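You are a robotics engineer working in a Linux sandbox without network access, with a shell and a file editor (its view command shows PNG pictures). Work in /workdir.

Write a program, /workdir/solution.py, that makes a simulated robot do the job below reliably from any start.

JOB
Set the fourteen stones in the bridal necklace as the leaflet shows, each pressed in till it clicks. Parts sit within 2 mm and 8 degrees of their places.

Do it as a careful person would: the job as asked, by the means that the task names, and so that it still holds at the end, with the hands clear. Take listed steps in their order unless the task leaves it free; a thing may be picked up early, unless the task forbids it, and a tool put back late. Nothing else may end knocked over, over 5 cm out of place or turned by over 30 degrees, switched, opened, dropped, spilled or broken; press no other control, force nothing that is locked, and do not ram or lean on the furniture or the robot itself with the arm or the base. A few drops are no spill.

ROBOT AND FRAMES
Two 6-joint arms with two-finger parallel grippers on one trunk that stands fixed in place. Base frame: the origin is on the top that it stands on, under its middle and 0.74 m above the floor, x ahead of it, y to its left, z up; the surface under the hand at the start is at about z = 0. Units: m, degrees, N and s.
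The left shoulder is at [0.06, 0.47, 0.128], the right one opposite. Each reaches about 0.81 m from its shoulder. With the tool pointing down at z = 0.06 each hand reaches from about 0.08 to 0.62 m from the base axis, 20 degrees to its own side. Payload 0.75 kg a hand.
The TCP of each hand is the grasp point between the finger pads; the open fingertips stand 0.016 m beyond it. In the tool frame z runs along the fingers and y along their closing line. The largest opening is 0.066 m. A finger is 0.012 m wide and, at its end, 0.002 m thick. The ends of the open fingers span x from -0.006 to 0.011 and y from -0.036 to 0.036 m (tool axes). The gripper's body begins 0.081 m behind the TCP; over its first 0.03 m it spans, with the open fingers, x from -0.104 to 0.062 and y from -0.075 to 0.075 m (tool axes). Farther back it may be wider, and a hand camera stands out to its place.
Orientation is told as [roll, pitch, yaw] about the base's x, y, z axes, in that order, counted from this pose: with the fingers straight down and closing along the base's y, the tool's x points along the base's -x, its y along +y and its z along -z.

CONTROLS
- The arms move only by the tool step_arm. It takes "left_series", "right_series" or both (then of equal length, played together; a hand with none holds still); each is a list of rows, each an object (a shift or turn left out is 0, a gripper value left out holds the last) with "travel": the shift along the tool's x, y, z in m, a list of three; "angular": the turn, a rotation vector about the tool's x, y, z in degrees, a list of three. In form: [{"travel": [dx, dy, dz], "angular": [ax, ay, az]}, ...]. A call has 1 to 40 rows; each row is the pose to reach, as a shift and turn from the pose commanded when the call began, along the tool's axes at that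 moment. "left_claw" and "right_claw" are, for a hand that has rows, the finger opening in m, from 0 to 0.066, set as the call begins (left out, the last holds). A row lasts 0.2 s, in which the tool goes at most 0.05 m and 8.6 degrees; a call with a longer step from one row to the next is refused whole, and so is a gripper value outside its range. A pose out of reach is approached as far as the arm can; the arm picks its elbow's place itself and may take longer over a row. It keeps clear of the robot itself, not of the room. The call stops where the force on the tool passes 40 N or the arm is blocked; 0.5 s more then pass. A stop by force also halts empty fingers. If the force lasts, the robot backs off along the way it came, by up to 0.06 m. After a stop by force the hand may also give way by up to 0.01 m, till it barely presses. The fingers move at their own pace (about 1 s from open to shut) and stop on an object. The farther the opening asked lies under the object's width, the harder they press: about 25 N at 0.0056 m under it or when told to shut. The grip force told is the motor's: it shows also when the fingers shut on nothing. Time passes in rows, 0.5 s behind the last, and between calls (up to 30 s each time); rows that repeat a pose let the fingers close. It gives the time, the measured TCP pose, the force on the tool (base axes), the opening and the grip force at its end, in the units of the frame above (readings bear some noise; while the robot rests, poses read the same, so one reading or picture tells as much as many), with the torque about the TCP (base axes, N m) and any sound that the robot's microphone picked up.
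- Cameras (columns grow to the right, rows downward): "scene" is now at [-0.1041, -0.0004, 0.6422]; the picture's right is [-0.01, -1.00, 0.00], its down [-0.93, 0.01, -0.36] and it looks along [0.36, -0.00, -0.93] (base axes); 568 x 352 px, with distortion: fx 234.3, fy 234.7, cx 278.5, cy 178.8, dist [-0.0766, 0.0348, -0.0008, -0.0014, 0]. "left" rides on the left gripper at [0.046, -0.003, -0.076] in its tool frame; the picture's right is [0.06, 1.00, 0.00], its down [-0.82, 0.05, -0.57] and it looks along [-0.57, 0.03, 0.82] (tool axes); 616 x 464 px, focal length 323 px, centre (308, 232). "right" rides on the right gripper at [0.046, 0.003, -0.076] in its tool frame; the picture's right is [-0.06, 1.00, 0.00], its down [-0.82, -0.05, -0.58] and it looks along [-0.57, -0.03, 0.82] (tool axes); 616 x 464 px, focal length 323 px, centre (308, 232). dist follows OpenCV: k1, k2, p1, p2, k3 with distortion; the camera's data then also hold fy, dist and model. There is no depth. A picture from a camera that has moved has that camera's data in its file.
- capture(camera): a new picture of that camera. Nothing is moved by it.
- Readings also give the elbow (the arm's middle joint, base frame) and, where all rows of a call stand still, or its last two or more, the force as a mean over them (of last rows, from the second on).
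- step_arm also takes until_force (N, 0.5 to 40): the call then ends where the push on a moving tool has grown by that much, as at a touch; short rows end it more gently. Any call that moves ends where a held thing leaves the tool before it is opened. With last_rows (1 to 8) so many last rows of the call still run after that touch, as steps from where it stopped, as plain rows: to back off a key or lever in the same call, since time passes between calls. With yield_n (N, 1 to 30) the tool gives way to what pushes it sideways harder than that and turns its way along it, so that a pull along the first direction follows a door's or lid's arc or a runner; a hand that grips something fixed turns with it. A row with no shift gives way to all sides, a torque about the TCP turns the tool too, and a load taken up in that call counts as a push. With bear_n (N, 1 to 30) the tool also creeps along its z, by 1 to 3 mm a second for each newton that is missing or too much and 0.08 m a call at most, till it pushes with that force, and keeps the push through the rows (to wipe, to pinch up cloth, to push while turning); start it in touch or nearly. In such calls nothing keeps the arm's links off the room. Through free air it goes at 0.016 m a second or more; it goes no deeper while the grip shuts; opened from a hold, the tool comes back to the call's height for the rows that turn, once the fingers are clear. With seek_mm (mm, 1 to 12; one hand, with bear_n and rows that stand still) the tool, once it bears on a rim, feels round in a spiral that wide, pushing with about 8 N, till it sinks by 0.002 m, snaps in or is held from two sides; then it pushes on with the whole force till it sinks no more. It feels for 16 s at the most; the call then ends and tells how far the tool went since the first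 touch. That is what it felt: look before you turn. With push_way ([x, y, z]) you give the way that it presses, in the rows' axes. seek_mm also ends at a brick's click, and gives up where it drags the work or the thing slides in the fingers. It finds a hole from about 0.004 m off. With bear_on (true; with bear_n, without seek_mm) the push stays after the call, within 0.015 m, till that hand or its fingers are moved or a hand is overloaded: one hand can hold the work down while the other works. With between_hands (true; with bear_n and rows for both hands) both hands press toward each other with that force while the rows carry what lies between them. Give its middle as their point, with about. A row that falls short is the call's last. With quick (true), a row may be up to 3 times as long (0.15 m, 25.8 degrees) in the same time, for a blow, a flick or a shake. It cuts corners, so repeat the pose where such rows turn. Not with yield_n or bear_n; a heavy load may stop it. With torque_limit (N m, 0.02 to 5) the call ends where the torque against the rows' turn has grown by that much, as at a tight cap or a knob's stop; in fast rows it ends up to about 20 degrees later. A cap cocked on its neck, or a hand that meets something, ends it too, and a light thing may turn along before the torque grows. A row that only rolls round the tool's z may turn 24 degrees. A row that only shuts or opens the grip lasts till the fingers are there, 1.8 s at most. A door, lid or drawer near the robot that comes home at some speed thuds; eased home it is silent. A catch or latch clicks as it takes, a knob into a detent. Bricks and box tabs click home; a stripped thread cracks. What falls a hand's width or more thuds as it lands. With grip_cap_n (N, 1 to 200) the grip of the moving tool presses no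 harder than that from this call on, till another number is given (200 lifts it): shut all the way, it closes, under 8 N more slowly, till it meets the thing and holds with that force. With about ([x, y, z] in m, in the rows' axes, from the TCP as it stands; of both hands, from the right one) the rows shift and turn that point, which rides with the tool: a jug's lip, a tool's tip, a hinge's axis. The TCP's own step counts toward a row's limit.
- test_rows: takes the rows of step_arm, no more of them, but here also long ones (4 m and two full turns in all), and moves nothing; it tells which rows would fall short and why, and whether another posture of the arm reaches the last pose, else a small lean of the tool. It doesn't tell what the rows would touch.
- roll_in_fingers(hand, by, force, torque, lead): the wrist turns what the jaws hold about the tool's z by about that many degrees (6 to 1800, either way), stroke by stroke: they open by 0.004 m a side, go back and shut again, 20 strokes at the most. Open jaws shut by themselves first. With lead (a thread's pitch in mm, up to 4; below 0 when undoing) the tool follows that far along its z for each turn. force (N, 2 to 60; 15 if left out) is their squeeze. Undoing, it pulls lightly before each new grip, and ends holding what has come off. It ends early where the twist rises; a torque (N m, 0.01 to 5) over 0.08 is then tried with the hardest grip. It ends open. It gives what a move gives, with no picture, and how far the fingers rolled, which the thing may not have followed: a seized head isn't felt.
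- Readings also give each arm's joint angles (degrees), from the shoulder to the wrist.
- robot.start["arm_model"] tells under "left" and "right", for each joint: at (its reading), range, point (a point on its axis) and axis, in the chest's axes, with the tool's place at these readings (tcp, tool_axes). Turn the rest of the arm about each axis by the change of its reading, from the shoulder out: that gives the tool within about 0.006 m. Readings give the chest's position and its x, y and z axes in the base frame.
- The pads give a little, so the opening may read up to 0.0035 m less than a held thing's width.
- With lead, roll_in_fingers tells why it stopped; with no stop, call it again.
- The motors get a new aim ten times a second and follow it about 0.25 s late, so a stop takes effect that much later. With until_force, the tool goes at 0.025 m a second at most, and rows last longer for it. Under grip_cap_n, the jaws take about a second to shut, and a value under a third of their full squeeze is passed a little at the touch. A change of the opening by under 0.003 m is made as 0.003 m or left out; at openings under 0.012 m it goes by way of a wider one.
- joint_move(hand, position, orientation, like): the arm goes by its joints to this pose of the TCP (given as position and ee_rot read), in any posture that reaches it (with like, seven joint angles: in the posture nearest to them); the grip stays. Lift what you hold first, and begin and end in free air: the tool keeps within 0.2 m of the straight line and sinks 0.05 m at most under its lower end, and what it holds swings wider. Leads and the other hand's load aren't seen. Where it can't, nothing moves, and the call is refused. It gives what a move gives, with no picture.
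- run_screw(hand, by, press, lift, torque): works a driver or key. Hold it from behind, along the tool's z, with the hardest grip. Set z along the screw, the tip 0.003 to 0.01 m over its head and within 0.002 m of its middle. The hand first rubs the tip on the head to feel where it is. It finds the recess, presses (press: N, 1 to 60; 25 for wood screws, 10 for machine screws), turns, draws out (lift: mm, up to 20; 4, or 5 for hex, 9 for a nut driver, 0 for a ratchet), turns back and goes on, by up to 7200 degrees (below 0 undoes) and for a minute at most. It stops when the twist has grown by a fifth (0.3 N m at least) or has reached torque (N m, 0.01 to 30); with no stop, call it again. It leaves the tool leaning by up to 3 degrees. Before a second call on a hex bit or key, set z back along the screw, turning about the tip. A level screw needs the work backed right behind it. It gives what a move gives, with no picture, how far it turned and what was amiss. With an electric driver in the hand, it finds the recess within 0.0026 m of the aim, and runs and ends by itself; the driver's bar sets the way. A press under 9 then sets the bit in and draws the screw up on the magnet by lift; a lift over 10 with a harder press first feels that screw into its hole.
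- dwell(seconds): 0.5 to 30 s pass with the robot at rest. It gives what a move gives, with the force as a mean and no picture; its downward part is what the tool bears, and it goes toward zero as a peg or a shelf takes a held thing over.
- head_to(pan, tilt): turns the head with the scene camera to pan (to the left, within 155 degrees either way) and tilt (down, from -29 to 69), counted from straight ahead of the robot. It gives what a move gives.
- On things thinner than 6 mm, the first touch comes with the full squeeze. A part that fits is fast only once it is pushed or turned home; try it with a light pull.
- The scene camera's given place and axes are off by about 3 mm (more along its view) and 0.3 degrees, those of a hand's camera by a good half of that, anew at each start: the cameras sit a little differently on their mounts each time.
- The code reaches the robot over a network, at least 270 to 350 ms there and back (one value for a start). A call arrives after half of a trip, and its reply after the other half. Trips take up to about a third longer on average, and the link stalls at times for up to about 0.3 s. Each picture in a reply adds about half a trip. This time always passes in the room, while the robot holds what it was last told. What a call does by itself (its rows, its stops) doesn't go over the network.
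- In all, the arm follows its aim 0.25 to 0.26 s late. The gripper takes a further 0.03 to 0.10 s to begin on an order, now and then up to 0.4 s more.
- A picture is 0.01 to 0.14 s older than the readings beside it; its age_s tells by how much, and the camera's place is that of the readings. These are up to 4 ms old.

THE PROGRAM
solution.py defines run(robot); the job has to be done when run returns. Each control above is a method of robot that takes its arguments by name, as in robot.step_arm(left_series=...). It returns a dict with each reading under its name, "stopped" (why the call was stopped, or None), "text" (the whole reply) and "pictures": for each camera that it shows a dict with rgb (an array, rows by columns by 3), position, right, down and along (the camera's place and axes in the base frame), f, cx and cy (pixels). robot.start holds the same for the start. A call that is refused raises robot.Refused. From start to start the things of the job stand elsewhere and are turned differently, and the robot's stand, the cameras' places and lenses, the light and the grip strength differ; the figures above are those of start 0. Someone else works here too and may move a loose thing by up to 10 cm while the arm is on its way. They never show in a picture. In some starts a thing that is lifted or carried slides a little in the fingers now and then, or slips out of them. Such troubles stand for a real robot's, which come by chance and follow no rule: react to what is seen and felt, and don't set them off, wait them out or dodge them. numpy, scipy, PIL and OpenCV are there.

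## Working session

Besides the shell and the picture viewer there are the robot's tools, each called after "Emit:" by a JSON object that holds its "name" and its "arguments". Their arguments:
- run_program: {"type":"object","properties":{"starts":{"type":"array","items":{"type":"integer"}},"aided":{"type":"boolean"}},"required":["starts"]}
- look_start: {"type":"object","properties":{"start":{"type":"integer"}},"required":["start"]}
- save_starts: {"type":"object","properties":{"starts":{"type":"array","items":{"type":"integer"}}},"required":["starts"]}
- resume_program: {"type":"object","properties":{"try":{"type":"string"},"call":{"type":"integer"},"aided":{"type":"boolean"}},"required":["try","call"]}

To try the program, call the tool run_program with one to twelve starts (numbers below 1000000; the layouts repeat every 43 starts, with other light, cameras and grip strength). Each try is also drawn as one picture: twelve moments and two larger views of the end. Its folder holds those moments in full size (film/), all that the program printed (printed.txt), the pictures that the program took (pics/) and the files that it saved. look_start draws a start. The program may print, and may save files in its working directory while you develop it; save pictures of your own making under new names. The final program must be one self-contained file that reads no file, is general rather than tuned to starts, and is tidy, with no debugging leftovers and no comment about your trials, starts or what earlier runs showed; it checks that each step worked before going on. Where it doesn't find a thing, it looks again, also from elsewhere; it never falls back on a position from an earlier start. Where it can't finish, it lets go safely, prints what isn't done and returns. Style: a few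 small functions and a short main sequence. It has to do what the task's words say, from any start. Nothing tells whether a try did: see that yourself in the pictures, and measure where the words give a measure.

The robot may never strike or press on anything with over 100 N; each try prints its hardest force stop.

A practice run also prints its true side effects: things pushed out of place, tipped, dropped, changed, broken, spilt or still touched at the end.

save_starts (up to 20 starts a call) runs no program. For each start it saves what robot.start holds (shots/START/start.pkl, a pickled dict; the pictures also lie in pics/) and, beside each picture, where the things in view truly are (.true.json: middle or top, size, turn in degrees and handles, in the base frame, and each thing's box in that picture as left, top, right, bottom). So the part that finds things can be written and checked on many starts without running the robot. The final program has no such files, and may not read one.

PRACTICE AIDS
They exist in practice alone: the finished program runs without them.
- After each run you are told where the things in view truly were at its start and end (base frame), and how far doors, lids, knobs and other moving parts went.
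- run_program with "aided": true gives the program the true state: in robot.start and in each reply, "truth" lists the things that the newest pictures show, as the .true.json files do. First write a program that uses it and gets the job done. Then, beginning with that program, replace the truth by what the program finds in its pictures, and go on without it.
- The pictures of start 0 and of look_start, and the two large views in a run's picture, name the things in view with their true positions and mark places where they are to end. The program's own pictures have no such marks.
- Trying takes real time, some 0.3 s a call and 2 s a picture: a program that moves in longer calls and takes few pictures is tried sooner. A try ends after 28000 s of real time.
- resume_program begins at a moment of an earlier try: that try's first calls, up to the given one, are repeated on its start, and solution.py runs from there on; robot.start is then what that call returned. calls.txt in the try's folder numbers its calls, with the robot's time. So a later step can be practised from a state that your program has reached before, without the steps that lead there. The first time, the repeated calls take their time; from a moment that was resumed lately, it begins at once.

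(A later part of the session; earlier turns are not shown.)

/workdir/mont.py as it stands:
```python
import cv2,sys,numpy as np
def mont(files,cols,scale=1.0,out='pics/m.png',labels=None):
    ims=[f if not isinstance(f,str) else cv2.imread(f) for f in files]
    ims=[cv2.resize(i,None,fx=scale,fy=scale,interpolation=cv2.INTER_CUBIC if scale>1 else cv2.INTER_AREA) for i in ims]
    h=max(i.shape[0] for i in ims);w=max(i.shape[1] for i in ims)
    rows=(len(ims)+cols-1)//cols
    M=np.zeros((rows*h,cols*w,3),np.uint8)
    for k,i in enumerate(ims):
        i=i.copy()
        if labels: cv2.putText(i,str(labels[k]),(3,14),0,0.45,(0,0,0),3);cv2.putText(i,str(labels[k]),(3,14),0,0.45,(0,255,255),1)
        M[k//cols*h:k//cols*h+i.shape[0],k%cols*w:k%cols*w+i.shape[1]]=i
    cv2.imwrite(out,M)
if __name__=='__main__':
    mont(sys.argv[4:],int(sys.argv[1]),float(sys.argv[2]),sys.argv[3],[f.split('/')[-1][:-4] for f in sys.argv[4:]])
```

Emit:
{"name": "run_program", "arguments": {"starts": [155,156,157,158,159,162,164,165,167,168,169,170]}}

```text
start 155: the program ran to its end; ended at 957 s after 662 calls; force stops 0; side effects: none; picture: runs/024_start155/film.png
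truly, at the start (base frame, m): green square stone middle [0.35, -0.17, 0.006], turned -40.0 degrees; blue square stone middle [0.231, 0.441, 0.006], turned 131.0 degrees; blue square stone middle [0.097, 0.04, 0.006], turned -71.0 degrees; white pearl stone middle [0.402, -0.385, 0.006], turned 120.0 degrees; white pearl stone middle [0.427, -0.256, 0.006], turned -45.0 degrees; white pearl stone middle [0.217, 0.236, 0.012], turned 101.0 degrees; white pearl stone middle [0.246, 0.341, 0.012], turned 44.0 degrees; pink round stone middle [0.103, -0.034, 0.006], turned 18.0 degrees; pink round stone middle [0.016, -0.107, 0.006], turned -121.0 degrees; red oval stone middle [0.314, -0.212, 0.01], turned -110.0 degrees; red oval stone middle [0.113, -0.079, 0.006], turned -13.0 degrees; red oval stone middle [0.248, -0.376, 0.006], turned -105.0 degrees; red oval stone middle [0.112, 0.239, 0.006], turned -77.0 degrees; green pear stone middle [0.376, -0.281, 0.006], turned -113.0 degrees; bridal necklace middle [0.273, 0.02, 0.015], turned -90.0 degrees; leaflet middle [0.545, 0.084, 0.133], turned -87.0 degrees
truly, at the end (base frame, m): green square stone middle [0.25, 0.02, 0.02], turned 1.0 degrees; blue square stone middle [0.278, 0.078, 0.02], turned 92.0 degrees; blue square stone middle [0.279, -0.037, 0.02], turned -90.0 degrees; white pearl stone middle [0.309, -0.051, 0.02], turned 113.0 degrees; white pearl stone middle [0.258, -0.012, 0.02], turned -49.0 degrees; white pearl stone middle [0.307, 0.092, 0.02], turned 98.0 degrees; white pearl stone middle [0.257, 0.052, 0.02], turned 46.0 degrees; pink round stone middle [0.239, 0.087, 0.02], turned 15.0 degrees; pink round stone middle [0.241, -0.048, 0.02], turned -109.0 degrees; red oval stone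 middle [0.219, 0.043, 0.02], turned -93.0 degrees; red oval stone middle [0.219, -0.005, 0.02], turned -90.0 degrees; red oval stone middle [0.279, -0.077, 0.02], turned -90.0 degrees; red oval stone middle [0.277, 0.117, 0.02], turned -90.0 degrees; green pear stone middle [0.185, 0.019, 0.02], turned -90.0 degrees; bead mat middle [0.282, 0.268, 0.003], turned -84.0 degrees; roller ball middle [0.19, 0.545, 0.018], turned 0.0 degrees
  662 All fourteen stones are set. | 0 setbacks 0 slips 1 presses 0 pops

start 156: the program ran to its end; ended at 1086 s after 754 calls; force stops 0; side effects: none; picture: runs/024_start156/film.png
truly, at the start (base frame, m): green square stone middle [0.051, -0.248, 0.006], turned -90.0 degrees; blue square stone middle [0.243, 0.176, 0.012], turned 19.0 degrees; blue square stone middle [0.245, 0.274, 0.012], turned -147.0 degrees; white pearl stone middle [0.222, -0.321, 0.012], turned -91.0 degrees; white pearl stone middle [0.302, -0.172, 0.008], turned 98.0 degrees; white pearl stone middle [0.482, 0.171, 0.006], turned 75.0 degrees; white pearl stone middle [0.191, 0.162, 0.012], turned 17.0 degrees; pink round stone middle [0.111, -0.205, 0.006], turned -36.0 degrees; pink round stone middle [0.039, -0.293, 0.006], turned -126.0 degrees; red oval stone middle [0.342, -0.289, 0.012], turned 140.0 degrees; red oval stone middle [0.265, 0.108, 0.008], turned 161.0 degrees; red oval stone middle [0.118, -0.043, 0.006], turned 98.0 degrees; red oval stone middle [0.301, 0.381, 0.006], turned 59.0 degrees; green pear stone middle [0.339, -0.338, 0.012], turned -85.0 degrees; bridal necklace middle [0.273, -0.03, 0.015], turned -90.0 degrees; leaflet middle [0.538, -0.094, 0.133], turned -90.0 degrees
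truly, at the end (base frame, m): green square stone middle [0.25, -0.03, 0.02], turned -90.0 degrees; blue square stone middle [0.278, -0.088, 0.02], turned -1.0 degrees; blue square stone middle [0.278, 0.028, 0.02], turned 180.0 degrees; white pearl stone middle [0.308, 0.041, 0.02], turned 94.0 degrees; white pearl stone middle [0.257, -0.062, 0.02], turned 77.0 degrees; pink round stone middle [0.24, 0.037, 0.02], turned -45.0 degrees; red oval stone middle [0.219, -0.006, 0.02], turned 90.0 degrees; red oval stone middle [0.278, 0.067, 0.02], turned 90.0 degrees; red oval stone middle [0.277, -0.127, 0.02], turned 88.0 degrees; red oval stone middle [0.219, -0.054, 0.02], turned 92.0 degrees; green pear stone middle [0.185, -0.03, 0.02], turned -92.0 degrees; bead mat middle [0.268, -0.315, 0.003], turned -64.0 degrees; roller ball middle [0.19, 0.495, 0.018], turned 0.0 degrees; gold attar cap middle [0.31, 0.58, 0.017], turned 0.0 degrees; roller ball middle [0.19, 0.535, 0.018], turned 0.0 degrees; gold attar cap middle [0.255, 0.58, 0.017], turned 0.0 degrees
  754 All fourteen stones are set. | 1 setbacks 0 slips 3 presses 0 pops

start 157: the program ran to its end; ended at 1089 s after 754 calls; force stops 0; side effects: none; picture: runs/024_start157/film.png
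truly, at the start (base frame, m): green square stone middle [0.181, -0.353, 0.006], turned 69.0 degrees; blue square stone middle [0.165, 0.105, 0.006], turned -109.0 degrees; blue square stone middle [0.218, 0.35, 0.006], turned 32.0 degrees; white pearl stone middle [0.284, -0.17, 0.006], turned 94.0 degrees; white pearl stone middle [0.373, 0.289, 0.007], turned -176.0 degrees; white pearl stone middle [0.339, 0.174, 0.012], turned 123.0 degrees; pink round stone middle [0.173, -0.311, 0.006], turned -114.0 degrees; red oval stone middle [0.117, 0.094, 0.006], turned 79.0 degrees; red oval stone middle [0.178, 0.209, 0.006], turned 69.0 degrees; red oval stone middle [0.374, -0.346, 0.012], turned 148.0 degrees; red oval stone middle [0.38, 0.316, 0.006], turned 102.0 degrees; green pear stone middle [0.438, -0.203, 0.006], turned -64.0 degrees; bridal necklace middle [0.323, -0.03, 0.015], turned -90.0 degrees; bead mat middle [0.302, 0.2, 0.003], turned -90.0 degrees; bead mat middle [0.293, -0.285, 0.003], turned -90.0 degrees; leaflet middle [0.611, -0.079, 0.133], turned -95.0 degrees
truly, at the end (base frame, m): green square stone middle [0.3, -0.031, 0.02], turned 90.0 degrees; blue square stone middle [0.328, -0.088, 0.02], turned -89.0 degrees; red oval stone middle [0.327, 0.067, 0.02], turned 95.0 degrees; red oval stone middle [0.328, -0.127, 0.02], turned 87.0 degrees; red oval stone middle [0.268, -0.007, 0.02], turned 96.0 degrees; red oval stone middle [0.269, -0.055, 0.02], turned 90.0 degrees; green pear stone middle [0.235, -0.031, 0.02], turned -90.0 degrees; roller ball middle [0.24, 0.495, 0.018], turned 0.0 degrees; roller ball middle [0.24, 0.535, 0.018], turned 0.0 degrees; bead mat middle [0.293, -0.285, 0.003], turned -90.0 degrees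; gold attar cap middle [0.305, 0.58, 0.017], turned 0.0 degrees; roller rack middle [0.24, 0.555, 0.008], turned -90.0 degrees; gold attar cap middle [0.36, 0.58, 0.017], turned 0.0 degrees; roller ball middle [0.24, 0.575, 0.018], turned 0.0 degrees; roller ball middle [0.24, 0.615, 0.018], turned 0.0 degrees; bead mat middle [0.302, 0.2, 0.003], turned -90.0 degrees
  754 All fourteen stones are set. | 0 setbacks 0 slips 0 presses 0 pops

start 158: the program ran to its end; ended at 940 s after 669 calls; force stops 0; side effects: none; picture: runs/024_start158/film.png
truly, at the start (base frame, m): green square stone middle [0.132, -0.191, 0.006], turned -66.0 degrees; blue square stone middle [0.382, 0.345, 0.012], turned -133.0 degrees; blue square stone middle [0.296, 0.329, 0.012], turned 10.0 degrees; white pearl stone middle [0.359, -0.275, 0.012], turned -151.0 degrees; white pearl stone middle [0.222, -0.203, 0.012], turned 135.0 degrees; white pearl stone middle [0.05, 0.223, 0.006], turned 41.0 degrees; pink round stone middle [0.416, -0.231, 0.006], turned -176.0 degrees; pink round stone middle [0.239, -0.16, 0.006], turned -83.0 degrees; red oval stone middle [0.421, -0.277, 0.006], turned 110.0 degrees; red oval stone middle [0.12, 0.072, 0.006], turned 109.0 degrees; red oval stone middle [0.117, -0.275, 0.006], turned -24.0 degrees; red oval stone middle [0.15, 0.18, 0.006], turned -126.0 degrees; green pear stone middle [0.108, -0.044, 0.006], turned -73.0 degrees; bridal necklace middle [0.323, 0.02, 0.015], turned -90.0 degrees; leaflet middle [0.566, 0.037, 0.133], turned -86.0 degrees; bead mat middle [0.291, -0.272, 0.003], turned -83.0 degrees
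truly, at the end (base frame, m): green square stone middle [0.3, 0.019, 0.02], turned -90.0 degrees; blue square stone middle [0.328, 0.077, 0.02], turned -90.0 degrees; blue square stone middle [0.329, -0.038, 0.02], turned 1.0 degrees; white pearl stone middle [0.308, 0.051, 0.02], turned -150.0 degrees; pink round stone middle [0.291, -0.048, 0.02], turned -87.0 degrees; red oval stone middle [0.269, -0.005, 0.02], turned 89.0 degrees; red oval stone middle [0.328, 0.116, 0.02], turned 92.0 degrees; red oval stone middle [0.329, -0.078, 0.02], turned -89.0 degrees; red oval stone middle [0.269, 0.043, 0.02], turned -87.0 degrees; green pear stone middle [0.235, 0.019, 0.02], turned -89.0 degrees; roller ball middle [0.24, 0.545, 0.018], turned 0.0 degrees; bead mat middle [0.334, 0.279, 0.003], turned -71.0 degrees; bead mat middle [0.291, -0.271, 0.003], turned -83.0 degrees; roller ball middle [0.24, 0.585, 0.018], turned 0.0 degrees; roller rack middle [0.24, 0.605, 0.008], turned -90.0 degrees; gold attar cap middle [0.305, 0.63, 0.017], turned 0.0 degrees
  669 All fourteen stones are set. | 0 setbacks 0 slips 0 presses 0 pops

start 159: the program ran to its end; ended at 1251 s after 826 calls; force stops 0; side effects: none; picture: runs/024_start159/film.png
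truly, at the start (base frame, m): green square stone middle [0.183, -0.4, 0.007], turned -79.0 degrees; blue square stone middle [0.118, 0.218, 0.006], turned 20.0 degrees; blue square stone middle [0.146, 0.038, 0.006], turned 1.0 degrees; white pearl stone middle [0.25, -0.194, 0.006], turned -124.0 degrees; white pearl stone middle [0.354, -0.356, 0.006], turned -163.0 degrees; white pearl stone middle [0.1, 0.048, 0.006], turned -103.0 degrees; white pearl stone middle [0.178, 0.195, 0.006], turned 24.0 degrees; pink round stone middle [0.14, -0.349, 0.009], turned -103.0 degrees; pink round stone middle [0.199, -0.452, 0.006], turned -173.0 degrees; red oval stone middle [0.145, -0.046, 0.006], turned -25.0 degrees; red oval stone middle [0.06, 0.095, 0.006], turned -136.0 degrees; red oval stone middle [0.414, -0.382, 0.006], turned -94.0 degrees; red oval stone middle [0.414, 0.192, 0.006], turned -16.0 degrees; green pear stone middle [0.363, -0.427, 0.006], turned 13.0 degrees; bridal necklace middle [0.323, -0.03, 0.015], turned -90.0 degrees; bead mat middle [0.293, 0.225, 0.003], turned -90.0 degrees
truly, at the end (base frame, m): green square stone middle [0.301, -0.029, 0.02], turned 179.0 degrees; blue square stone middle [0.328, -0.087, 0.02], turned -1.0 degrees; blue square stone middle [0.329, 0.028, 0.02], turned 0.0 degrees; white pearl stone middle [0.358, -0.101, 0.02], turned -126.0 degrees; white pearl stone middle [0.308, -0.061, 0.02], turned -168.0 degrees; white pearl stone middle [0.359, 0.041, 0.02], turned -98.0 degrees; white pearl stone middle [0.308, 0.003, 0.02], turned 18.0 degrees; pink round stone middle [0.291, 0.038, 0.02], turned -105.0 degrees; pink round stone middle [0.29, -0.097, 0.02], turned -171.0 degrees; red oval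 stone middle [0.328, -0.127, 0.02], turned -89.0 degrees; red oval stone middle [0.329, 0.067, 0.02], turned -90.0 degrees; red oval stone middle [0.269, -0.053, 0.02], turned -91.0 degrees; red oval stone middle [0.27, -0.005, 0.02], turned -88.0 degrees; green pear stone middle [0.236, -0.029, 0.02], turned -91.0 degrees; roller ball middle [0.24, 0.495, 0.018], turned 0.0 degrees; roller ball middle [0.24, 0.535, 0.018], turned 0.0 degrees
  826 All fourteen stones are set. | 0 setbacks 0 slips 1 presses 0 pops

start 162: the program ran to its end; ended at 885 s after 613 calls; force stops 0; side effects: none; picture: runs/024_start162/film.png
truly, at the start (base frame, m): green square stone middle [0.403, -0.238, 0.006], turned -42.0 degrees; blue square stone middle [0.359, 0.269, 0.006], turned 72.0 degrees; blue square stone middle [0.23, 0.418, 0.006], turned -159.0 degrees; white pearl stone middle [0.222, -0.252, 0.012], turned -4.0 degrees; white pearl stone middle [0.235, -0.308, 0.012], turned -103.0 degrees; white pearl stone middle [0.149, 0.176, 0.006], turned -56.0 degrees; white pearl stone middle [0.462, 0.265, 0.006], turned 51.0 degrees; pink round stone middle [0.254, -0.263, 0.012], turned 148.0 degrees; pink round stone middle [0.044, -0.15, 0.006], turned -151.0 degrees; red oval stone middle [0.063, -0.054, 0.006], turned 136.0 degrees; red oval stone middle [0.131, 0.074, 0.006], turned 7.0 degrees; red oval stone middle [0.386, -0.134, 0.006], turned 21.0 degrees; red oval stone middle [0.069, 0.274, 0.006], turned 131.0 degrees; green pear stone middle [0.258, -0.128, 0.006], turned -52.0 degrees; bridal necklace middle [0.273, 0.02, 0.015], turned -90.0 degrees; bead mat middle [0.239, -0.258, 0.003], turned -91.0 degrees
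truly, at the end (base frame, m): green square stone middle [0.25, 0.021, 0.02], turned 0.0 degrees; blue square stone middle [0.278, -0.037, 0.02], turned 89.0 degrees; blue square stone middle [0.278, 0.078, 0.02], turned 180.0 degrees; white pearl stone middle [0.307, -0.051, 0.02], turned 2.0 degrees; white pearl stone middle [0.257, -0.011, 0.02], turned -107.0 degrees; white pearl stone middle [0.308, 0.092, 0.02], turned -56.0 degrees; white pearl stone middle [0.258, 0.053, 0.02], turned 44.0 degrees; pink round stone middle [0.24, 0.088, 0.02], turned 139.0 degrees; pink round stone middle [0.239, -0.046, 0.02], turned -147.0 degrees; red oval stone middle [0.277, -0.076, 0.02], turned 90.0 degrees; red oval stone middle [0.219, 0.045, 0.02], turned 93.0 degrees; red oval stone middle [0.218, -0.003, 0.02], turned 91.0 degrees; red oval stone middle [0.279, 0.117, 0.02], turned 94.0 degrees; green pear stone middle [0.185, 0.021, 0.02], turned -90.0 degrees; bead mat middle [0.243, 0.275, 0.003], turned -90.0 degrees; roller ball middle [0.19, 0.545, 0.018], turned 0.0 degrees
  613 All fourteen stones are set. | 0 setbacks 0 slips 0 presses 0 pops

start 164: the program ran to its end; ended at 1066 s after 713 calls; force stops 0; side effects: none; picture: runs/024_start164/film.png
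truly, at the start (base frame, m): green square stone middle [0.313, -0.364, 0.012], turned 62.0 degrees; blue square stone middle [0.274, 0.354, 0.006], turned -154.0 degrees; blue square stone middle [0.238, 0.343, 0.006], turned 89.0 degrees; white pearl stone middle [0.181, -0.078, 0.006], turned -101.0 degrees; white pearl stone middle [0.138, -0.102, 0.006], turned -30.0 degrees; white pearl stone middle [0.123, 0.316, 0.006], turned 137.0 degrees; white pearl stone middle [0.358, 0.272, 0.012], turned -157.0 degrees; pink round stone middle [0.376, -0.185, 0.006], turned -85.0 degrees; pink round stone middle [0.03, -0.158, 0.006], turned 96.0 degrees; red oval stone middle [0.251, -0.201, 0.006], turned 3.0 degrees; red oval stone middle [0.454, 0.183, 0.006], turned -121.0 degrees; red oval stone middle [0.234, -0.426, 0.006], turned -124.0 degrees; red oval stone middle [0.141, 0.015, 0.006], turned 81.0 degrees; green pear stone middle [0.403, -0.376, 0.006], turned -124.0 degrees; bridal necklace middle [0.323, -0.03, 0.015], turned -90.0 degrees; bead mat middle [0.263, -0.325, 0.003], turned -93.0 degrees
truly, at the end (base frame, m): green square stone middle [0.301, -0.031, 0.02], turned 91.0 degrees; blue square stone middle [0.329, -0.088, 0.02], turned -179.0 degrees; blue square stone middle [0.328, 0.027, 0.02], turned 91.0 degrees; white pearl stone middle [0.308, 0.002, 0.02], turned -97.0 degrees; white pearl stone middle [0.358, 0.042, 0.02], turned -25.0 degrees; white pearl stone middle [0.308, -0.062, 0.02], turned -148.0 degrees; pink round stone middle [0.29, 0.037, 0.02], turned -84.0 degrees; pink round stone middle [0.291, -0.098, 0.02], turned 90.0 degrees; red oval stone middle [0.27, -0.055, 0.02], turned 90.0 degrees; red oval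 stone middle [0.269, -0.007, 0.02], turned -91.0 degrees; red oval stone middle [0.329, -0.127, 0.02], turned -91.0 degrees; red oval stone middle [0.327, 0.067, 0.02], turned 89.0 degrees; green pear stone middle [0.236, -0.031, 0.02], turned -90.0 degrees; roller ball middle [0.24, 0.495, 0.018], turned 0.0 degrees; bead mat middle [0.263, -0.325, 0.003], turned -93.0 degrees; roller ball middle [0.24, 0.535, 0.018], turned 0.0 degrees
  713 All fourteen stones are set. | 0 setbacks 0 slips 0 presses 0 pops

start 165: the program ran to its end; ended at 860 s after 606 calls; force stops 0; side effects: none; picture: runs/024_start165/film.png
truly, at the start (base frame, m): green square stone middle [0.433, -0.139, 0.006], turned -178.0 degrees; blue square stone middle [0.145, 0.306, 0.006], turned 50.0 degrees; blue square stone middle [0.113, 0.099, 0.006], turned 166.0 degrees; white pearl stone middle [0.391, -0.22, 0.006], turned -94.0 degrees; white pearl stone middle [0.263, -0.255, 0.012], turned -163.0 degrees; white pearl stone middle [0.245, 0.21, 0.012], turned 58.0 degrees; white pearl stone middle [0.403, 0.364, 0.006], turned -58.0 degrees; pink round stone middle [0.455, -0.208, 0.006], turned 113.0 degrees; pink round stone middle [0.177, -0.246, 0.012], turned 176.0 degrees; red oval stone middle [0.394, -0.292, 0.006], turned -147.0 degrees; red oval stone middle [0.435, 0.279, 0.006], turned 25.0 degrees; red oval stone middle [0.216, -0.228, 0.012], turned -149.0 degrees; red oval stone middle [0.438, 0.169, 0.006], turned -178.0 degrees; green pear stone middle [0.149, -0.003, 0.006], turned -154.0 degrees; bridal necklace middle [0.323, 0.02, 0.015], turned -90.0 degrees; bead mat middle [0.249, -0.245, 0.003], turned -60.0 degrees
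truly, at the end (base frame, m): green square stone middle [0.301, 0.021, 0.02], turned -180.0 degrees; blue square stone middle [0.329, -0.037, 0.02], turned 90.0 degrees; blue square stone middle [0.329, 0.078, 0.02], turned -180.0 degrees; white pearl stone middle [0.308, -0.011, 0.02], turned -96.0 degrees; white pearl stone middle [0.358, -0.051, 0.02], turned -167.0 degrees; white pearl stone middle [0.359, 0.092, 0.02], turned 61.0 degrees; white pearl stone middle [0.308, 0.053, 0.02], turned -58.0 degrees; pink round stone middle [0.291, 0.088, 0.02], turned 119.0 degrees; pink round stone middle [0.29, -0.047, 0.02], turned 177.0 degrees; red oval stone middle [0.269, -0.003, 0.02], turned -93.0 degrees; red oval stone middle [0.269, 0.045, 0.02], turned 87.0 degrees; red oval stone middle [0.328, -0.076, 0.02], turned -89.0 degrees; red oval stone middle [0.329, 0.118, 0.02], turned 87.0 degrees; green pear stone middle [0.236, 0.021, 0.02], turned -90.0 degrees; bead mat middle [0.293, 0.275, 0.003], turned -90.0 degrees; roller ball middle [0.24, 0.545, 0.018], turned 0.0 degrees
  606 All fourteen stones are set. | 0 setbacks 0 slips 0 presses 0 pops

start 167: the program ran to its end; ended at 1286 s after 881 calls; force stops 0; side effects: none; picture: runs/024_start167/film.png
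truly, at the start (base frame, m): green square stone middle [0.12, -0.041, 0.006], turned -40.0 degrees; blue square stone middle [0.405, 0.23, 0.012], turned 141.0 degrees; blue square stone middle [0.323, 0.326, 0.012], turned -56.0 degrees; white pearl stone middle [0.342, -0.191, 0.006], turned -107.0 degrees; white pearl stone middle [0.114, -0.321, 0.006], turned -7.0 degrees; white pearl stone middle [0.185, 0.3, 0.006], turned -102.0 degrees; white pearl stone middle [0.284, 0.147, 0.006], turned 32.0 degrees; pink round stone middle [0.178, -0.115, 0.006], turned 118.0 degrees; pink round stone middle [0.4, -0.386, 0.006], turned 166.0 degrees; red oval stone middle [0.407, -0.273, 0.006], turned 18.0 degrees; red oval stone middle [0.087, 0.184, 0.006], turned 73.0 degrees; red oval stone middle [0.42, -0.186, 0.006], turned 128.0 degrees; red oval stone middle [0.316, 0.183, 0.012], turned 102.0 degrees; green pear stone middle [0.442, -0.366, 0.006], turned 157.0 degrees; bead mat middle [0.293, -0.285, 0.003], turned -90.0 degrees; bridal necklace middle [0.323, -0.03, 0.015], turned -90.0 degrees
truly, at the end (base frame, m): green square stone middle [0.3, -0.031, 0.02], turned -90.0 degrees; blue square stone middle [0.328, 0.027, 0.02], turned -180.0 degrees; blue square stone middle [0.329, -0.088, 0.02], turned -89.0 degrees; white pearl stone middle [0.308, 0.001, 0.02], turned -30.0 degrees; white pearl stone middle [0.359, -0.102, 0.02], turned -90.0 degrees; white pearl stone middle [0.308, -0.063, 0.02], turned 36.0 degrees; pink round stone middle [0.291, -0.098, 0.02], turned 115.0 degrees; pink round stone middle [0.29, 0.036, 0.02], turned 167.0 degrees; red oval stone middle [0.329, -0.128, 0.02], turned 86.0 degrees; red oval stone middle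 [0.269, -0.055, 0.02], turned 88.0 degrees; red oval stone middle [0.328, 0.066, 0.02], turned 95.0 degrees; red oval stone middle [0.269, -0.007, 0.02], turned 93.0 degrees; green pear stone middle [0.235, -0.031, 0.02], turned -89.0 degrees; roller ball middle [0.24, 0.495, 0.018], turned 0.0 degrees; roller ball middle [0.24, 0.535, 0.018], turned 0.0 degrees; bead mat middle [0.293, -0.285, 0.003], turned -90.0 degrees
  881 All fourteen stones are set. | 0 setbacks 0 slips 0 presses 0 pops

start 168: the program ran to its end; ended at 12 s after 12 calls; force stops 0; side effects: none; picture: runs/024_start168/film.png
truly, at the start (base frame, m): green square stone middle [0.279, -0.462, 0.006], turned -120.0 degrees; blue square stone middle [0.194, 0.325, 0.006], turned -22.0 degrees; blue square stone middle [0.408, 0.231, 0.006], turned -128.0 degrees; white pearl stone middle [0.225, -0.326, 0.012], turned -137.0 degrees; white pearl stone middle [0.396, -0.313, 0.006], turned -50.0 degrees; pink round stone middle [0.451, -0.202, 0.006], turned 172.0 degrees; pink round stone middle [0.258, -0.333, 0.012], turned -158.0 degrees; red oval stone middle [0.275, -0.258, 0.012], turned 86.0 degrees; red oval stone middle [0.191, -0.02, 0.006], turned -157.0 degrees; red oval stone middle [0.205, -0.176, 0.006], turned 64.0 degrees; green pear stone middle [0.422, -0.258, 0.006], turned -156.0 degrees; gold attar cap middle [0.36, 0.58, 0.017], turned 0.0 degrees; gold attar cap middle [0.305, 0.58, 0.017], turned 0.0 degrees; gold attar cap middle [0.36, 0.635, 0.017], turned 0.0 degrees; roller rack middle [0.24, 0.555, 0.008], turned -90.0 degrees; gold attar cap middle [0.305, 0.635, 0.017], turned 0.0 degrees
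truly, at the end (base frame, m): green square stone middle [0.279, -0.462, 0.006], turned -120.0 degrees; blue square stone middle [0.194, 0.325, 0.006], turned -22.0 degrees; blue square stone middle [0.408, 0.231, 0.006], turned -128.0 degrees; white pearl stone middle [0.396, -0.313, 0.006], turned -50.0 degrees; white pearl stone middle [0.105, 0.006, 0.006], turned 18.0 degrees; red oval stone middle [0.275, -0.258, 0.012], turned 86.0 degrees; red oval stone middle [0.191, -0.02, 0.006], turned -157.0 degrees; red oval stone middle [0.205, -0.176, 0.006], turned 64.0 degrees; red oval stone middle [0.331, 0.127, 0.006], turned -96.0 degrees; green pear stone middle [0.422, -0.258, 0.006], turned -156.0 degrees; roller ball middle [0.24, 0.495, 0.018], turned 0.0 degrees; bead mat middle [0.257, -0.318, 0.003], turned -92.0 degrees; roller ball middle [0.24, 0.535, 0.018], turned 0.0 degrees; gold attar cap middle [0.305, 0.58, 0.017], turned 0.0 degrees; roller rack middle [0.24, 0.555, 0.008], turned -90.0 degrees; gold attar cap middle [0.36, 0.58, 0.017], turned 0.0 degrees
   12 Not set: blue square, blue square, green square, pink round, pink round, pearl, pearl, pearl, pearl, green pear, red oval, red oval, red oval, red oval | 0 setbacks 0 slips 0 presses 0 pops

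start 169: the program ran to its end; ended at 1273 s after 862 calls; force stops 0; side effects: none; picture: runs/024_start169/film.png
truly, at the start (base frame, m): green square stone middle [0.318, -0.377, 0.007], turned -173.0 degrees; blue square stone middle [0.142, -0.047, 0.006], turned -103.0 degrees; blue square stone middle [0.385, 0.159, 0.006], turned -5.0 degrees; white pearl stone middle [0.241, -0.319, 0.012], turned 47.0 degrees; white pearl stone middle [0.309, -0.402, 0.006], turned -63.0 degrees; white pearl stone middle [0.008, 0.145, 0.006], turned -165.0 degrees; pink round stone middle [0.24, -0.189, 0.006], turned 171.0 degrees; pink round stone middle [0.076, -0.169, 0.006], turned 148.0 degrees; red oval stone middle [0.116, -0.123, 0.006], turned -122.0 degrees; red oval stone middle [0.268, 0.258, 0.012], turned 20.0 degrees; red oval stone middle [0.366, -0.194, 0.006], turned 66.0 degrees; red oval stone middle [0.308, 0.347, 0.006], turned -150.0 degrees; green pear stone middle [0.065, -0.101, 0.006], turned -84.0 degrees; bridal necklace middle [0.273, -0.03, 0.015], turned -90.0 degrees; leaflet middle [0.536, -0.028, 0.133], turned -87.0 degrees; bead mat middle [0.243, -0.285, 0.003], turned -90.0 degrees
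truly, at the end (base frame, m): green square stone middle [0.25, -0.029, 0.02], turned 89.0 degrees; blue square stone middle [0.278, 0.028, 0.02], turned -90.0 degrees; blue square stone middle [0.277, -0.087, 0.02], turned -1.0 degrees; white pearl stone middle [0.257, -0.061, 0.02], turned -52.0 degrees; white pearl stone middle [0.257, 0.003, 0.02], turned -16.0 degrees; pink round stone middle [0.239, -0.097, 0.02], turned 173.0 degrees; pink round stone middle [0.24, 0.038, 0.02], turned 143.0 degrees; red oval stone middle [0.218, -0.053, 0.02], turned -91.0 degrees; red oval stone middle [0.278, 0.067, 0.02], turned 88.0 degrees; red oval stone middle [0.277, -0.127, 0.02], turned 90.0 degrees; red oval stone middle [0.219, -0.005, 0.02], turned -89.0 degrees; green pear stone middle [0.185, -0.029, 0.02], turned -89.0 degrees; roller ball middle [0.19, 0.495, 0.018], turned 0.0 degrees; bead mat middle [0.243, -0.286, 0.003], turned -90.0 degrees; roller ball middle [0.19, 0.535, 0.018], turned 0.0 degrees; gold attar cap middle [0.31, 0.58, 0.017], turned 0.0 degrees
  862 All fourteen stones are set. | 2 setbacks 0 slips 0 presses 0 pops

start 170: the program ran to its end; ended at 1102 s after 748 calls; force stops 0; side effects: none; picture: runs/024_start170/film.png
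truly, at the start (base frame, m): green square stone middle [0.159, 0.105, 0.006], turned -25.0 degrees; blue square stone middle [0.128, 0.213, 0.006], turned 149.0 degrees; blue square stone middle [0.261, 0.162, 0.006], turned -102.0 degrees; white pearl stone middle [0.532, -0.285, 0.006], turned 110.0 degrees; white pearl stone middle [0.315, -0.394, 0.006], turned -61.0 degrees; white pearl stone middle [0.416, 0.386, 0.006], turned 130.0 degrees; white pearl stone middle [0.135, 0.255, 0.006], turned -111.0 degrees; pink round stone middle [0.124, -0.047, 0.006], turned 59.0 degrees; pink round stone middle [0.412, -0.136, 0.006], turned 97.0 degrees; red oval stone middle [0.148, -0.105, 0.006], turned -54.0 degrees; red oval stone middle [0.347, 0.355, 0.009], turned -157.0 degrees; red oval stone middle [0.162, -0.309, 0.006], turned 139.0 degrees; red oval stone middle [0.455, 0.2, 0.006], turned 167.0 degrees; green pear stone middle [0.174, -0.052, 0.006], turned -17.0 degrees; bridal necklace middle [0.323, 0.02, 0.015], turned -90.0 degrees; bead mat middle [0.304, 0.267, 0.003], turned -87.0 degrees
truly, at the end (base frame, m): green square stone middle [0.3, 0.019, 0.02], turned 0.0 degrees; blue square stone middle [0.329, -0.038, 0.02], turned -179.0 degrees; blue square stone middle [0.327, 0.077, 0.02], turned -90.0 degrees; white pearl stone middle [0.308, -0.013, 0.02], turned 118.0 degrees; white pearl stone middle [0.358, -0.051, 0.02], turned -68.0 degrees; white pearl stone middle [0.307, 0.051, 0.02], turned 134.0 degrees; white pearl stone middle [0.357, 0.091, 0.02], turned -99.0 degrees; pink round stone middle [0.29, -0.048, 0.02], turned 59.0 degrees; pink round stone middle [0.289, 0.087, 0.02], turned 107.0 degrees; red oval stone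 middle [0.329, -0.077, 0.02], turned -93.0 degrees; red oval stone middle [0.268, 0.043, 0.02], turned 87.0 degrees; red oval stone middle [0.269, -0.005, 0.02], turned 89.0 degrees; red oval stone middle [0.327, 0.117, 0.02], turned 88.0 degrees; green pear stone middle [0.235, 0.019, 0.02], turned -88.0 degrees; roller ball middle [0.24, 0.545, 0.018], turned 0.0 degrees; bead mat middle [0.304, 0.267, 0.003], turned -87.0 degrees
  748 All fourteen stones are set. | 0 setbacks 0 slips 2 presses 0 pops
```

```bash
cd /workdir && ls runs/024_start168 runs/024_start168/pics && cat runs/024_start168/printed.txt && cat runs/024_start168/calls.txt && cat src/c_room.py
```

```text
runs/024_start168:
calls.txt
film
film.png
log.pk
notes.txt
pics
printed.txt
solution.py

runs/024_start168/pics:
000_left.json
000_left.png
000_right.json
000_right.png
000_scene.json
000_scene.png
007_scene.json
007_scene.png
009_scene.json
009_scene.png
011_scene.json
011_scene.png
013_scene.json
013_scene.png
   12 Not set: blue square, blue square, green square, pink round, pink round, pearl, pearl, pearl, pearl, green pear, red oval, red oval, red oval, red oval | 0 setbacks 0 slips 0 presses 0 pops
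1 0.2 s test_rows
2 1.8 s step_arm
3 2.1 s test_rows
4 3.9 s step_arm
5 5.3 s head_to
6 5.6 s capture
7 7.2 s head_to
8 7.5 s capture
9 9.1 s head_to
10 9.4 s capture
11 11.2 s head_to
12 11.6 s capture


# ---------------------------------------------------------------- the room

LEAFLET = np.array([[0, -210, 0], [0, 210, 0], [135, 210, 265], [135, -210, 265]])  # from the middle of its foot
EMPTY, LOOSE, SHAKEN, FIRM = range(4)  # states of a seat; a shaken stone was firm, but may have come loose
MAP = box(np.arange(0, 500, 2), np.arange(-300, 300, 2), [15])


def table_colour(view):
    """The colour of the mint table top in this picture."""
    pixels = view.rgb[view.seen > 0]
    mint = pixels[(pixels[:, 1] > pixels[:, 0] * 1.02) & (pixels[:, 2] > pixels[:, 1] * .75) & (pixels[:, 1] > 90)]
    return np.median(mint[mint[:, 1] >= np.median(mint[:, 1])], 0)


def fit_outline(view, likeness, outline, x, spread):
    """Slides and turns a flat model on the table till it covers the likeliest pixels."""
    running = running_sums(cv2.GaussianBlur(likeness, (0, 0), 1.5))
    score = lambda x: hull_sums(running, view.project(placed(outline, x * [1, 1, 0], rot(x * [0, 0, 1]))), 400)[:, 0]
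    x, best = search(score, x, spread, 20, 200)
    return pose(x * [1, 1, 0], rot(x * [0, 0, 1])), best


class Room:
    """Where the necklace lies, how high the ground is, and what the grippers must keep away from."""

    def __init__(self, seats):
        self.seats, self.leaflet, self.necklace, self.bases, self.side_wall = seats, None, None, [], -np.inf
        self.pops = []  # where the fingers were when a stone was heard to come loose

    def see(self, view):
        """Reads the scene camera's picture; tells whether necklace and leaflet were in it."""
        red, green, blue = np.moveaxis(cv2.GaussianBlur(view.rgb, (0, 0), .6) / table_colour(view) + .01, 2, 0)
        white = (green > .7) & (red > green * 1.08) & (abs(blue / green - 1) < .08)
        gold = (red > green * 1.2) & (green > blue * 1.5) & (green > .3)
        from_above = sample(np.float32(gold), view.project(MAP).reshape(250, 300, 2)) > .5
        _, labels, sizes, _ = cv2.connectedComponentsWithStats(np.uint8(from_above))
        if len(sizes) < 2:
            return False
        x, y, _ = MAP[labels.ravel() == 1 + sizes[1:, 4].argmax()].mean(0)
        plate = np.c_[PLATE[1:-1], np.full(9, 15)]
        necklace, golden = fit_outline(view, gold - .4, plate, [x + 65, y, 0], [10, 10, 5])
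        leaflet, whiter = fit_outline(view, white - (green > .5) * ~gold * .5, LEAFLET, [x + 200, y, 0], [40, 60, 8])
        if golden > 200 and whiter > 500:
            self.necklace, self.leaflet, self.side_wall = necklace, leaflet, necklace[1, 3] - 600
        return self.necklace is not None

    def level(self, X, margin=0):
        """The height of the pad or the necklace at these points, else 0, and whether the necklace is there."""
        x, y, _ = np.moveaxis(apply(inv(self.necklace), X), -1, 0)
        on_pad = (x > PAD[0, 0] - margin) & (x < PAD[2, 0] + margin) & (abs(y) < PAD[1, 1] + margin)
        r = np.hypot(x, y)
        on_gold = (r > 45 - margin) & (r < np.where(x < 5 + margin, 127, 62) + margin) | (np.hypot(x + 138, y) < 22 + margin)
        return on_pad * 12. + on_gold * 3, on_gold

    def near_set_stone(self, point):
        return any(seat.state != EMPTY and norm((apply(self.necklace, seat.place) - point)[:2]) < 13 for seat in self.seats)

    def may_hold_stones(self, view, X):
        """Which pixels of a view, whose rays meet the table at X, show the part of it that stones can be on."""
        x, y, _ = np.moveaxis(X - self.necklace[:3, 3], -1, 0)
        eye = apply(inv(self.leaflet), view.T[:3, 3])
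        rays, normal = apply(inv(self.leaflet), X) - eye, np.array([265, 0, -135])
        share = -((eye + [6, 0, 0]) @ normal) / (rays @ normal + 1e-6)
        hit = eye + rays * share[..., None]
        hidden = (share > 0) & (share < 1) & (abs(hit[..., 1]) < 215) & (hit[..., 2] < 280)
        return (X[..., 0] > -90) & (x < 228) & (y < 505) & (y > -580) & ~hidden

    def clearance(self, tool):
        """The least gap between the gripper and the robot, the table, the leaflet and what stands round the work."""
        X, tip = apply(tool, GRIPPER), apply(tool, PINCH)
        x, y, z = X.T
        gaps = [z - 12, np.hypot(x + .4 * np.maximum(z - 70, 0), y) - 50]
        for base in self.bases:
            gaps += [norm(X[:, :2] - base, axis=1) - np.interp(z, [125, 160, 190], [105, 85, 55]), [norm(tip[:2] - base) - 108]]
        if self.necklace is not None:
            x, y, _ = (X - self.necklace[:3, 3]).T
            a, b, _ = apply(inv(self.leaflet), X).T
            gaps += [z - 12 - self.level(X)[0], y + 590, np.maximum(505 - y, z - 45), np.maximum(240 - x, z - 180),
                     np.max([.48 * z - a - 20, abs(b) - 225, z - 280], 0)]
        return np.concatenate(gaps).min()
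```

```bash
cd /workdir && cat src/g_job.py && cat dev.py
```

```text
# ---------------------------------------------------------------- the job

# Bare places on the pad and on the table in front of it.
SPARE = np.r_[box([-140], [-52, 52, -87, 87], [PAD_TOP]), box([-110, 40], [-100, 100], [PAD_TOP]),
              box([-197], [0, -40, 40, -80, 80], [0])]
PATIENCE = 80  # actions for one stone


class Seat:
    def __init__(self, kind, radius, angle):
        self.kind, self.place, self.state, self.arm = kind, np.r_[polar(radius, angle), 0], EMPTY, None


def leaflet_steps():
    seats = lambda kind, radius, *angles: [Seat(kind, radius, angle) for angle in angles]
    return [seats(BLUE_SQUARE, 73, -52, 52) + seats(GREEN_SQUARE, 73, 0),
            seats(PINK_ROUND, 107, -39, 39) + seats(PEARL, 73, -78, -26, 26, 78),
            seats(PEAR, 138.2, 0) + seats(OVAL, 107, -65, -13, 13, 65)]


class Job:
    """What is known of the stones, and the choice of what to do next."""

    def __init__(self, robot):
        self.robot, self.steps = robot, leaflet_steps()
        self.seats = sum(self.steps, [])
        self.room = Room(self.seats)
        self.arms = [Arm(robot, side, self.room) for side in ('left', 'right')]
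        self.room.bases = [arm.base for arm in self.arms]
        self.arm, self.stones, self.unseen, self.lost = self.arms[0], [], [], []
        self.rounds = self.setbacks = 0

    def prepare(self):
        """Finds the necklace and calibrates both arms on it; tells whether that worked."""
        for arm in self.arms:
            arm.park()
        for pan, tilt in ((0, 58), (0, 66), (15, 52), (-15, 52)):
            self.robot.head_to(pan=pan, tilt=tilt)
            if self.room.see(View(self.robot.capture(camera='scene')['pictures']['scene'])):
                for arm in self.arms:
                    arm.necklace = self.room.necklace
                return all(calibrate(self.use(arm)) for arm in self.arms)
        return False

    def use(self, arm):
        if arm is not self.arm and not self.arm.park():
            raise Setback('the other arm cannot make way')
        self.arm, self.room.necklace = arm, arm.necklace
        return arm

    def nearest_arm(self, place):
        return min(self.arms, key=lambda arm: arm.distance(place))

    def search(self, target):
        """Looks at a place from high up and notes the stones round it."""
        arm = self.use(self.nearest_arm(target))
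        view = arm.look_at(target, [-50, 0, 260], 110 * (self.rounds - 1))
        for spot in find_spots(view, self.room) if view else []:
            known = [stone for stone in self.stones if norm(stone.place - spot) < 15]
            if not any(stone.sure for stone in known):
                best = max(known + [Stone(view, spot, self.room, rounds=5)], key=lambda stone: stone.quality)
                self.stones = [stone for stone in self.stones if stone not in known] + [best] * int(best.quality > .15)
        log('search', arm, view=view, stones=self.stones) #DEBUG

    def begin_round(self):
        """Forgets the stones, so that the whole table is searched, each time from another side."""
        self.stones, self.rounds = [], self.rounds + 1
        print('  round', self.rounds) if self.rounds > 1 else 0 #DEBUG
        self.unseen = [self.room.necklace[:3, 3] + [x, side * y, 0] for side in (self.arm.sign, -self.arm.sign)
                       for x, y in ((-100, 120), (-250, 100), (-220, 290), (-70, 370), (100, 330), (60, 160))]

    def handle(self, stone, seats):
        """Sets the stone if it can be; else it ends upright on the pad, where both arms reach it."""
        near = lambda arm, stone: [seat for seat in seats if seat.kind is stone.kind
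                                   and arm.distance(apply(arm.necklace, seat.place)) < REACH]
        arm = min(self.arms, key=lambda arm: arm.distance(stone.place)
                  - 500 * bool(arm.distance(stone.place) < REACH - 8 and near(arm, stone)))
        seen = inspect(self.use(arm), stone, self.room)
        self.stones.remove(stone)
        if seen is None:
            print('  gone', stone.kind.name, stone.place.round(), round(stone.quality, 2)) #DEBUG
            self.lost += [stone.place * [1, 1, 0]] * int(stone.sure)
            return
        self.stones.append(seen)
        if (seen.sure or tilt_of(seen.T) < 45) and all(seat.kind is not seen.kind for seat in seats):
            seen.sure = True
            return
        if pick(arm, seen, bool(near(arm, seen)), min(2 * self.setbacks, 6)):
            seat = max(near(arm, seen), key=lambda seat: seat.place[1] * arm.sign)
            self.stones.remove(seen)
            self.lost.append(apply(arm.necklace, seat.place))
            insert(arm, seat)
            self.lost = []

    def secure(self, seat):
        """Presses home a stone that may be loose in its seat; one that won't click has to be set anew."""
        arm = self.use(seat.arm)
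        in_seat = press_home(arm, seat)
        seat.state = FIRM if arm.clicked or in_seat and seat.state == SHAKEN else EMPTY
        if seat.state == EMPTY:
            self.lost.append(apply(arm.necklace, seat.place))
            raise Setback(f'the {seat.kind.name} did not click')

    def put_aside(self):
        """Frees the hand: the stone goes on the pad, or is looked for if it has slipped out."""
        arm, stone = self.arm, self.arm.stone
        self.stones = [other for other in self.stones if other is not stone]
        arm.grip(0)
        if arm.opening < 8:
            arm.stone = None
            self.lost.append(arm.tool()[:3, 3] * [1, 1, 0])
            print('  SLIP', stone.kind.name, arm.tool()[:3, 3].round()) #DEBUG
            return
        spots = [spot for spot in apply(arm.necklace, SPARE) if all(norm(other.place - spot) > 34 for other in self.stones)]
        spots.sort(key=lambda spot: max(REACH - 20, *(arm.distance(spot) for arm in self.arms)))
        set_down(arm, spots + [np.r_[stone.place[:2], stone.level]])
        self.stones.insert(0, stone)

    def advance(self):
        """Does the next thing that the leaflet's first unfinished step needs."""
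        loose = [seat for seat in self.seats if seat.state in (LOOSE, SHAKEN)]
        step = next((step for step in self.steps if any(seat.state == EMPTY for seat in step)), [])
        seats = [seat for seat in step if seat.state == EMPTY]
        wanted = [stone for stone in self.stones if stone.sure and any(seat.kind is stone.kind for seat in seats)]
        doubtful = [stone for stone in self.stones if not stone.sure]
        if self.arm.stone:
            self.put_aside()
        elif loose:
            self.secure(min(loose, key=lambda seat: seat.state))
        elif self.lost:
            self.search(self.lost.pop())
        elif wanted:
            self.handle(wanted[0], seats)
        elif self.unseen:
            self.search(self.unseen.pop(0))
        elif doubtful:
            self.handle(max(doubtful, key=lambda stone: stone.quality), seats)
        else:
            self.begin_round()

    def firm_seats(self):
        """How many stones have clicked, and have not been near a sound of coming loose since."""
        for pop, seat in itertools.product(self.room.pops, self.seats):
            if seat.state == FIRM and norm((apply(self.room.necklace, seat.place) - pop)[:2]) < 42:
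                seat.state = SHAKEN
        self.room.pops = []
        return sum(seat.state == FIRM for seat in self.seats)

    def work(self):
        """Goes on till all stones are set, or till it has got no farther for a long time."""
        most, patience = 0, PATIENCE
        while patience and self.firm_seats() < len(self.seats):
            try:
                self.advance()
            except Setback as setback:
                self.setbacks += 1
                print(f'Trying again: {setback}.')
            patience -= 1
            if self.firm_seats() > most:
                most, patience, self.setbacks = self.firm_seats(), PATIENCE, 0

    def finish(self):
        """Frees the hand, takes the arms away and tells what is left to do."""
        for _ in range(3):
            try:
                if self.arm.stone:
                    self.put_aside()
                self.arm.park()
            except Setback:
                pass
        missing = [seat.kind.name for seat in self.seats if seat.state != FIRM]
        print('Not set: ' + ', '.join(missing) if missing else 'All fourteen stones are set.')


def run(robot):
    robot = Spy(robot) #DEBUG
    job = Job(robot)
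    try:
        if job.prepare():
            job.work()
    finally:
        job.finish()
        dump(robot) #DEBUG
import pickle,numpy as np,cv2,time,glob,sys,os
for f in ('a_geo','b_arm','c_room','d_neck','e_stone','f_hand'):
    exec(compile(open(f'/workdir/src/{f}.py').read(),f,'exec'))
def log(*a,**k): pass
from mont import mont
np.set_printoptions(precision=2,suppress=True,linewidth=200)
KIND={k.name:k for k in KINDS}
NAME={'blue square stone':'blue square','green square stone':'green square','pink round stone':'pink round','white pearl stone':'pearl','green pear stone':'green pear','red oval stone':'red oval'}
def load(name):
    f=glob.glob(f'/workdir/runs/{name}/log.pk')[0];L,S=pickle.load(open(f,'rb'))
    files=sorted([p for p in glob.glob(os.path.dirname(f)+'/pics/*.png') if not os.path.basename(p).startswith('000_')],key=lambda p:int(os.path.basename(p).split('_')[0]))
    for d in L:
        d['run']=name
        if 'pic' in d and isinstance(d['pic']['rgb'],int): d['file']=files[d['pic']['rgb']-1]
    return L,S
def runs(pat): return sorted(os.path.basename(os.path.dirname(f)) for p in pat.split(',') for f in glob.glob(f'/workdir/runs/{p}*/log.pk'))
def logs(pat,*tags): return [d for r in runs(pat) for d in load(r)[0] if not tags or d['tag'] in tags]
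def view_of(d):
    p=dict(d['pic']);p['rgb']=cv2.imread(d['file'])[...,::-1] if 'file' in d else cv2.imdecode(p['rgb'],1);v=View(p,d['T']);v.white=d.get('white')
    if 'dist' not in p:
        for side in (-1, 1):
            outline = v.project((FINGER + [0, d['opening'] / 2, 0]) * [1, side, 1], d['mount'])
            cv2.fillConvexPoly(v.seen, cv2.convexHull(np.int32(outline)), 0)
    return v
def room_of(d):
    R=Room([]);R.necklace,R.leaflet=d['room'];return R
def bgr(v): return np.uint8(np.clip(v.rgb,0,255))[...,::-1].copy()
def dots(im,uv,c=(0,0,255)):
    for u in np.reshape(uv,(-1,2)): cv2.circle(im,(int(round(u[0])),int(round(u[1]))),1,c,-1)
RUNS=['017_start0','017_start21','017_start37','017_start2','017_start32','017_start74','016_start14','016_start31']
def crop(v,X,half=22,size=140,im=None):
    u=v.project(X);r=half*v.f/((X-v.T[:3,3])@v.T[:3,2]);s=size/2/r
    M=np.array([[s,0,size/2-s*u[0]],[0,s,size/2-s*u[1]]])
    return cv2.warpAffine(bgr(v) if im is None else im,M,(size,size),flags=cv2.INTER_CUBIC),M
def drawn(v,kind,T,half=20,size=130,parts=(0,1)):
    im,M=crop(v,T[:3,3],half,size)
    for k in parts:
        X,c=((kind.collet,(255,255,0)),(kind.crown,(255,255,255)))[k]
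        cv2.polylines(im,[cv2.convexHull(np.int32((v.project(apply(T,X))@M[:,:2].T+M[:,2])*16))],True,c,1,cv2.LINE_AA,4)
    return im
def true_near(d,p,name=None):
    th=[t for t in d.get('truth') or [] if 'stone' in t['name'] and (name is None or NAME[t['name']]==name)]
    if not th: return None
    return min(th,key=lambda t:norm(np.array(t['centre'])*1000-p))
class FakeRobot:
    def __init__(s,S):
        s.start=dict(S);s.start['pictures']={k:dict(position=[0,0,0],right=[1,0,0],down=[0,1,0],along=[0,0,1]) for k in('left','right')}
def arm_of(S,d):
    room=room_of(d);arms=[Arm(FakeRobot(S),s,room) for s in('left','right')];room.bases=[a.base for a in arms]
    room.side_wall=room.necklace[1,3]-600
    a=arms[d['side']=='right'];a.q,a.command,a.lag,a.offset,a.mount,a.necklace,a.held,a.opening=[d[k] for k in('q','command','lag','offset','mount','necklace','held','opening')]
    return a
def desc(T):
    yaw=yaw_of(T);l=turn_of(inv(tool_pose([0,0,0],yaw))@T)
    return f"{T[:3,3].round()} yaw {yaw:.0f} lean {l[1]:.0f}"
```

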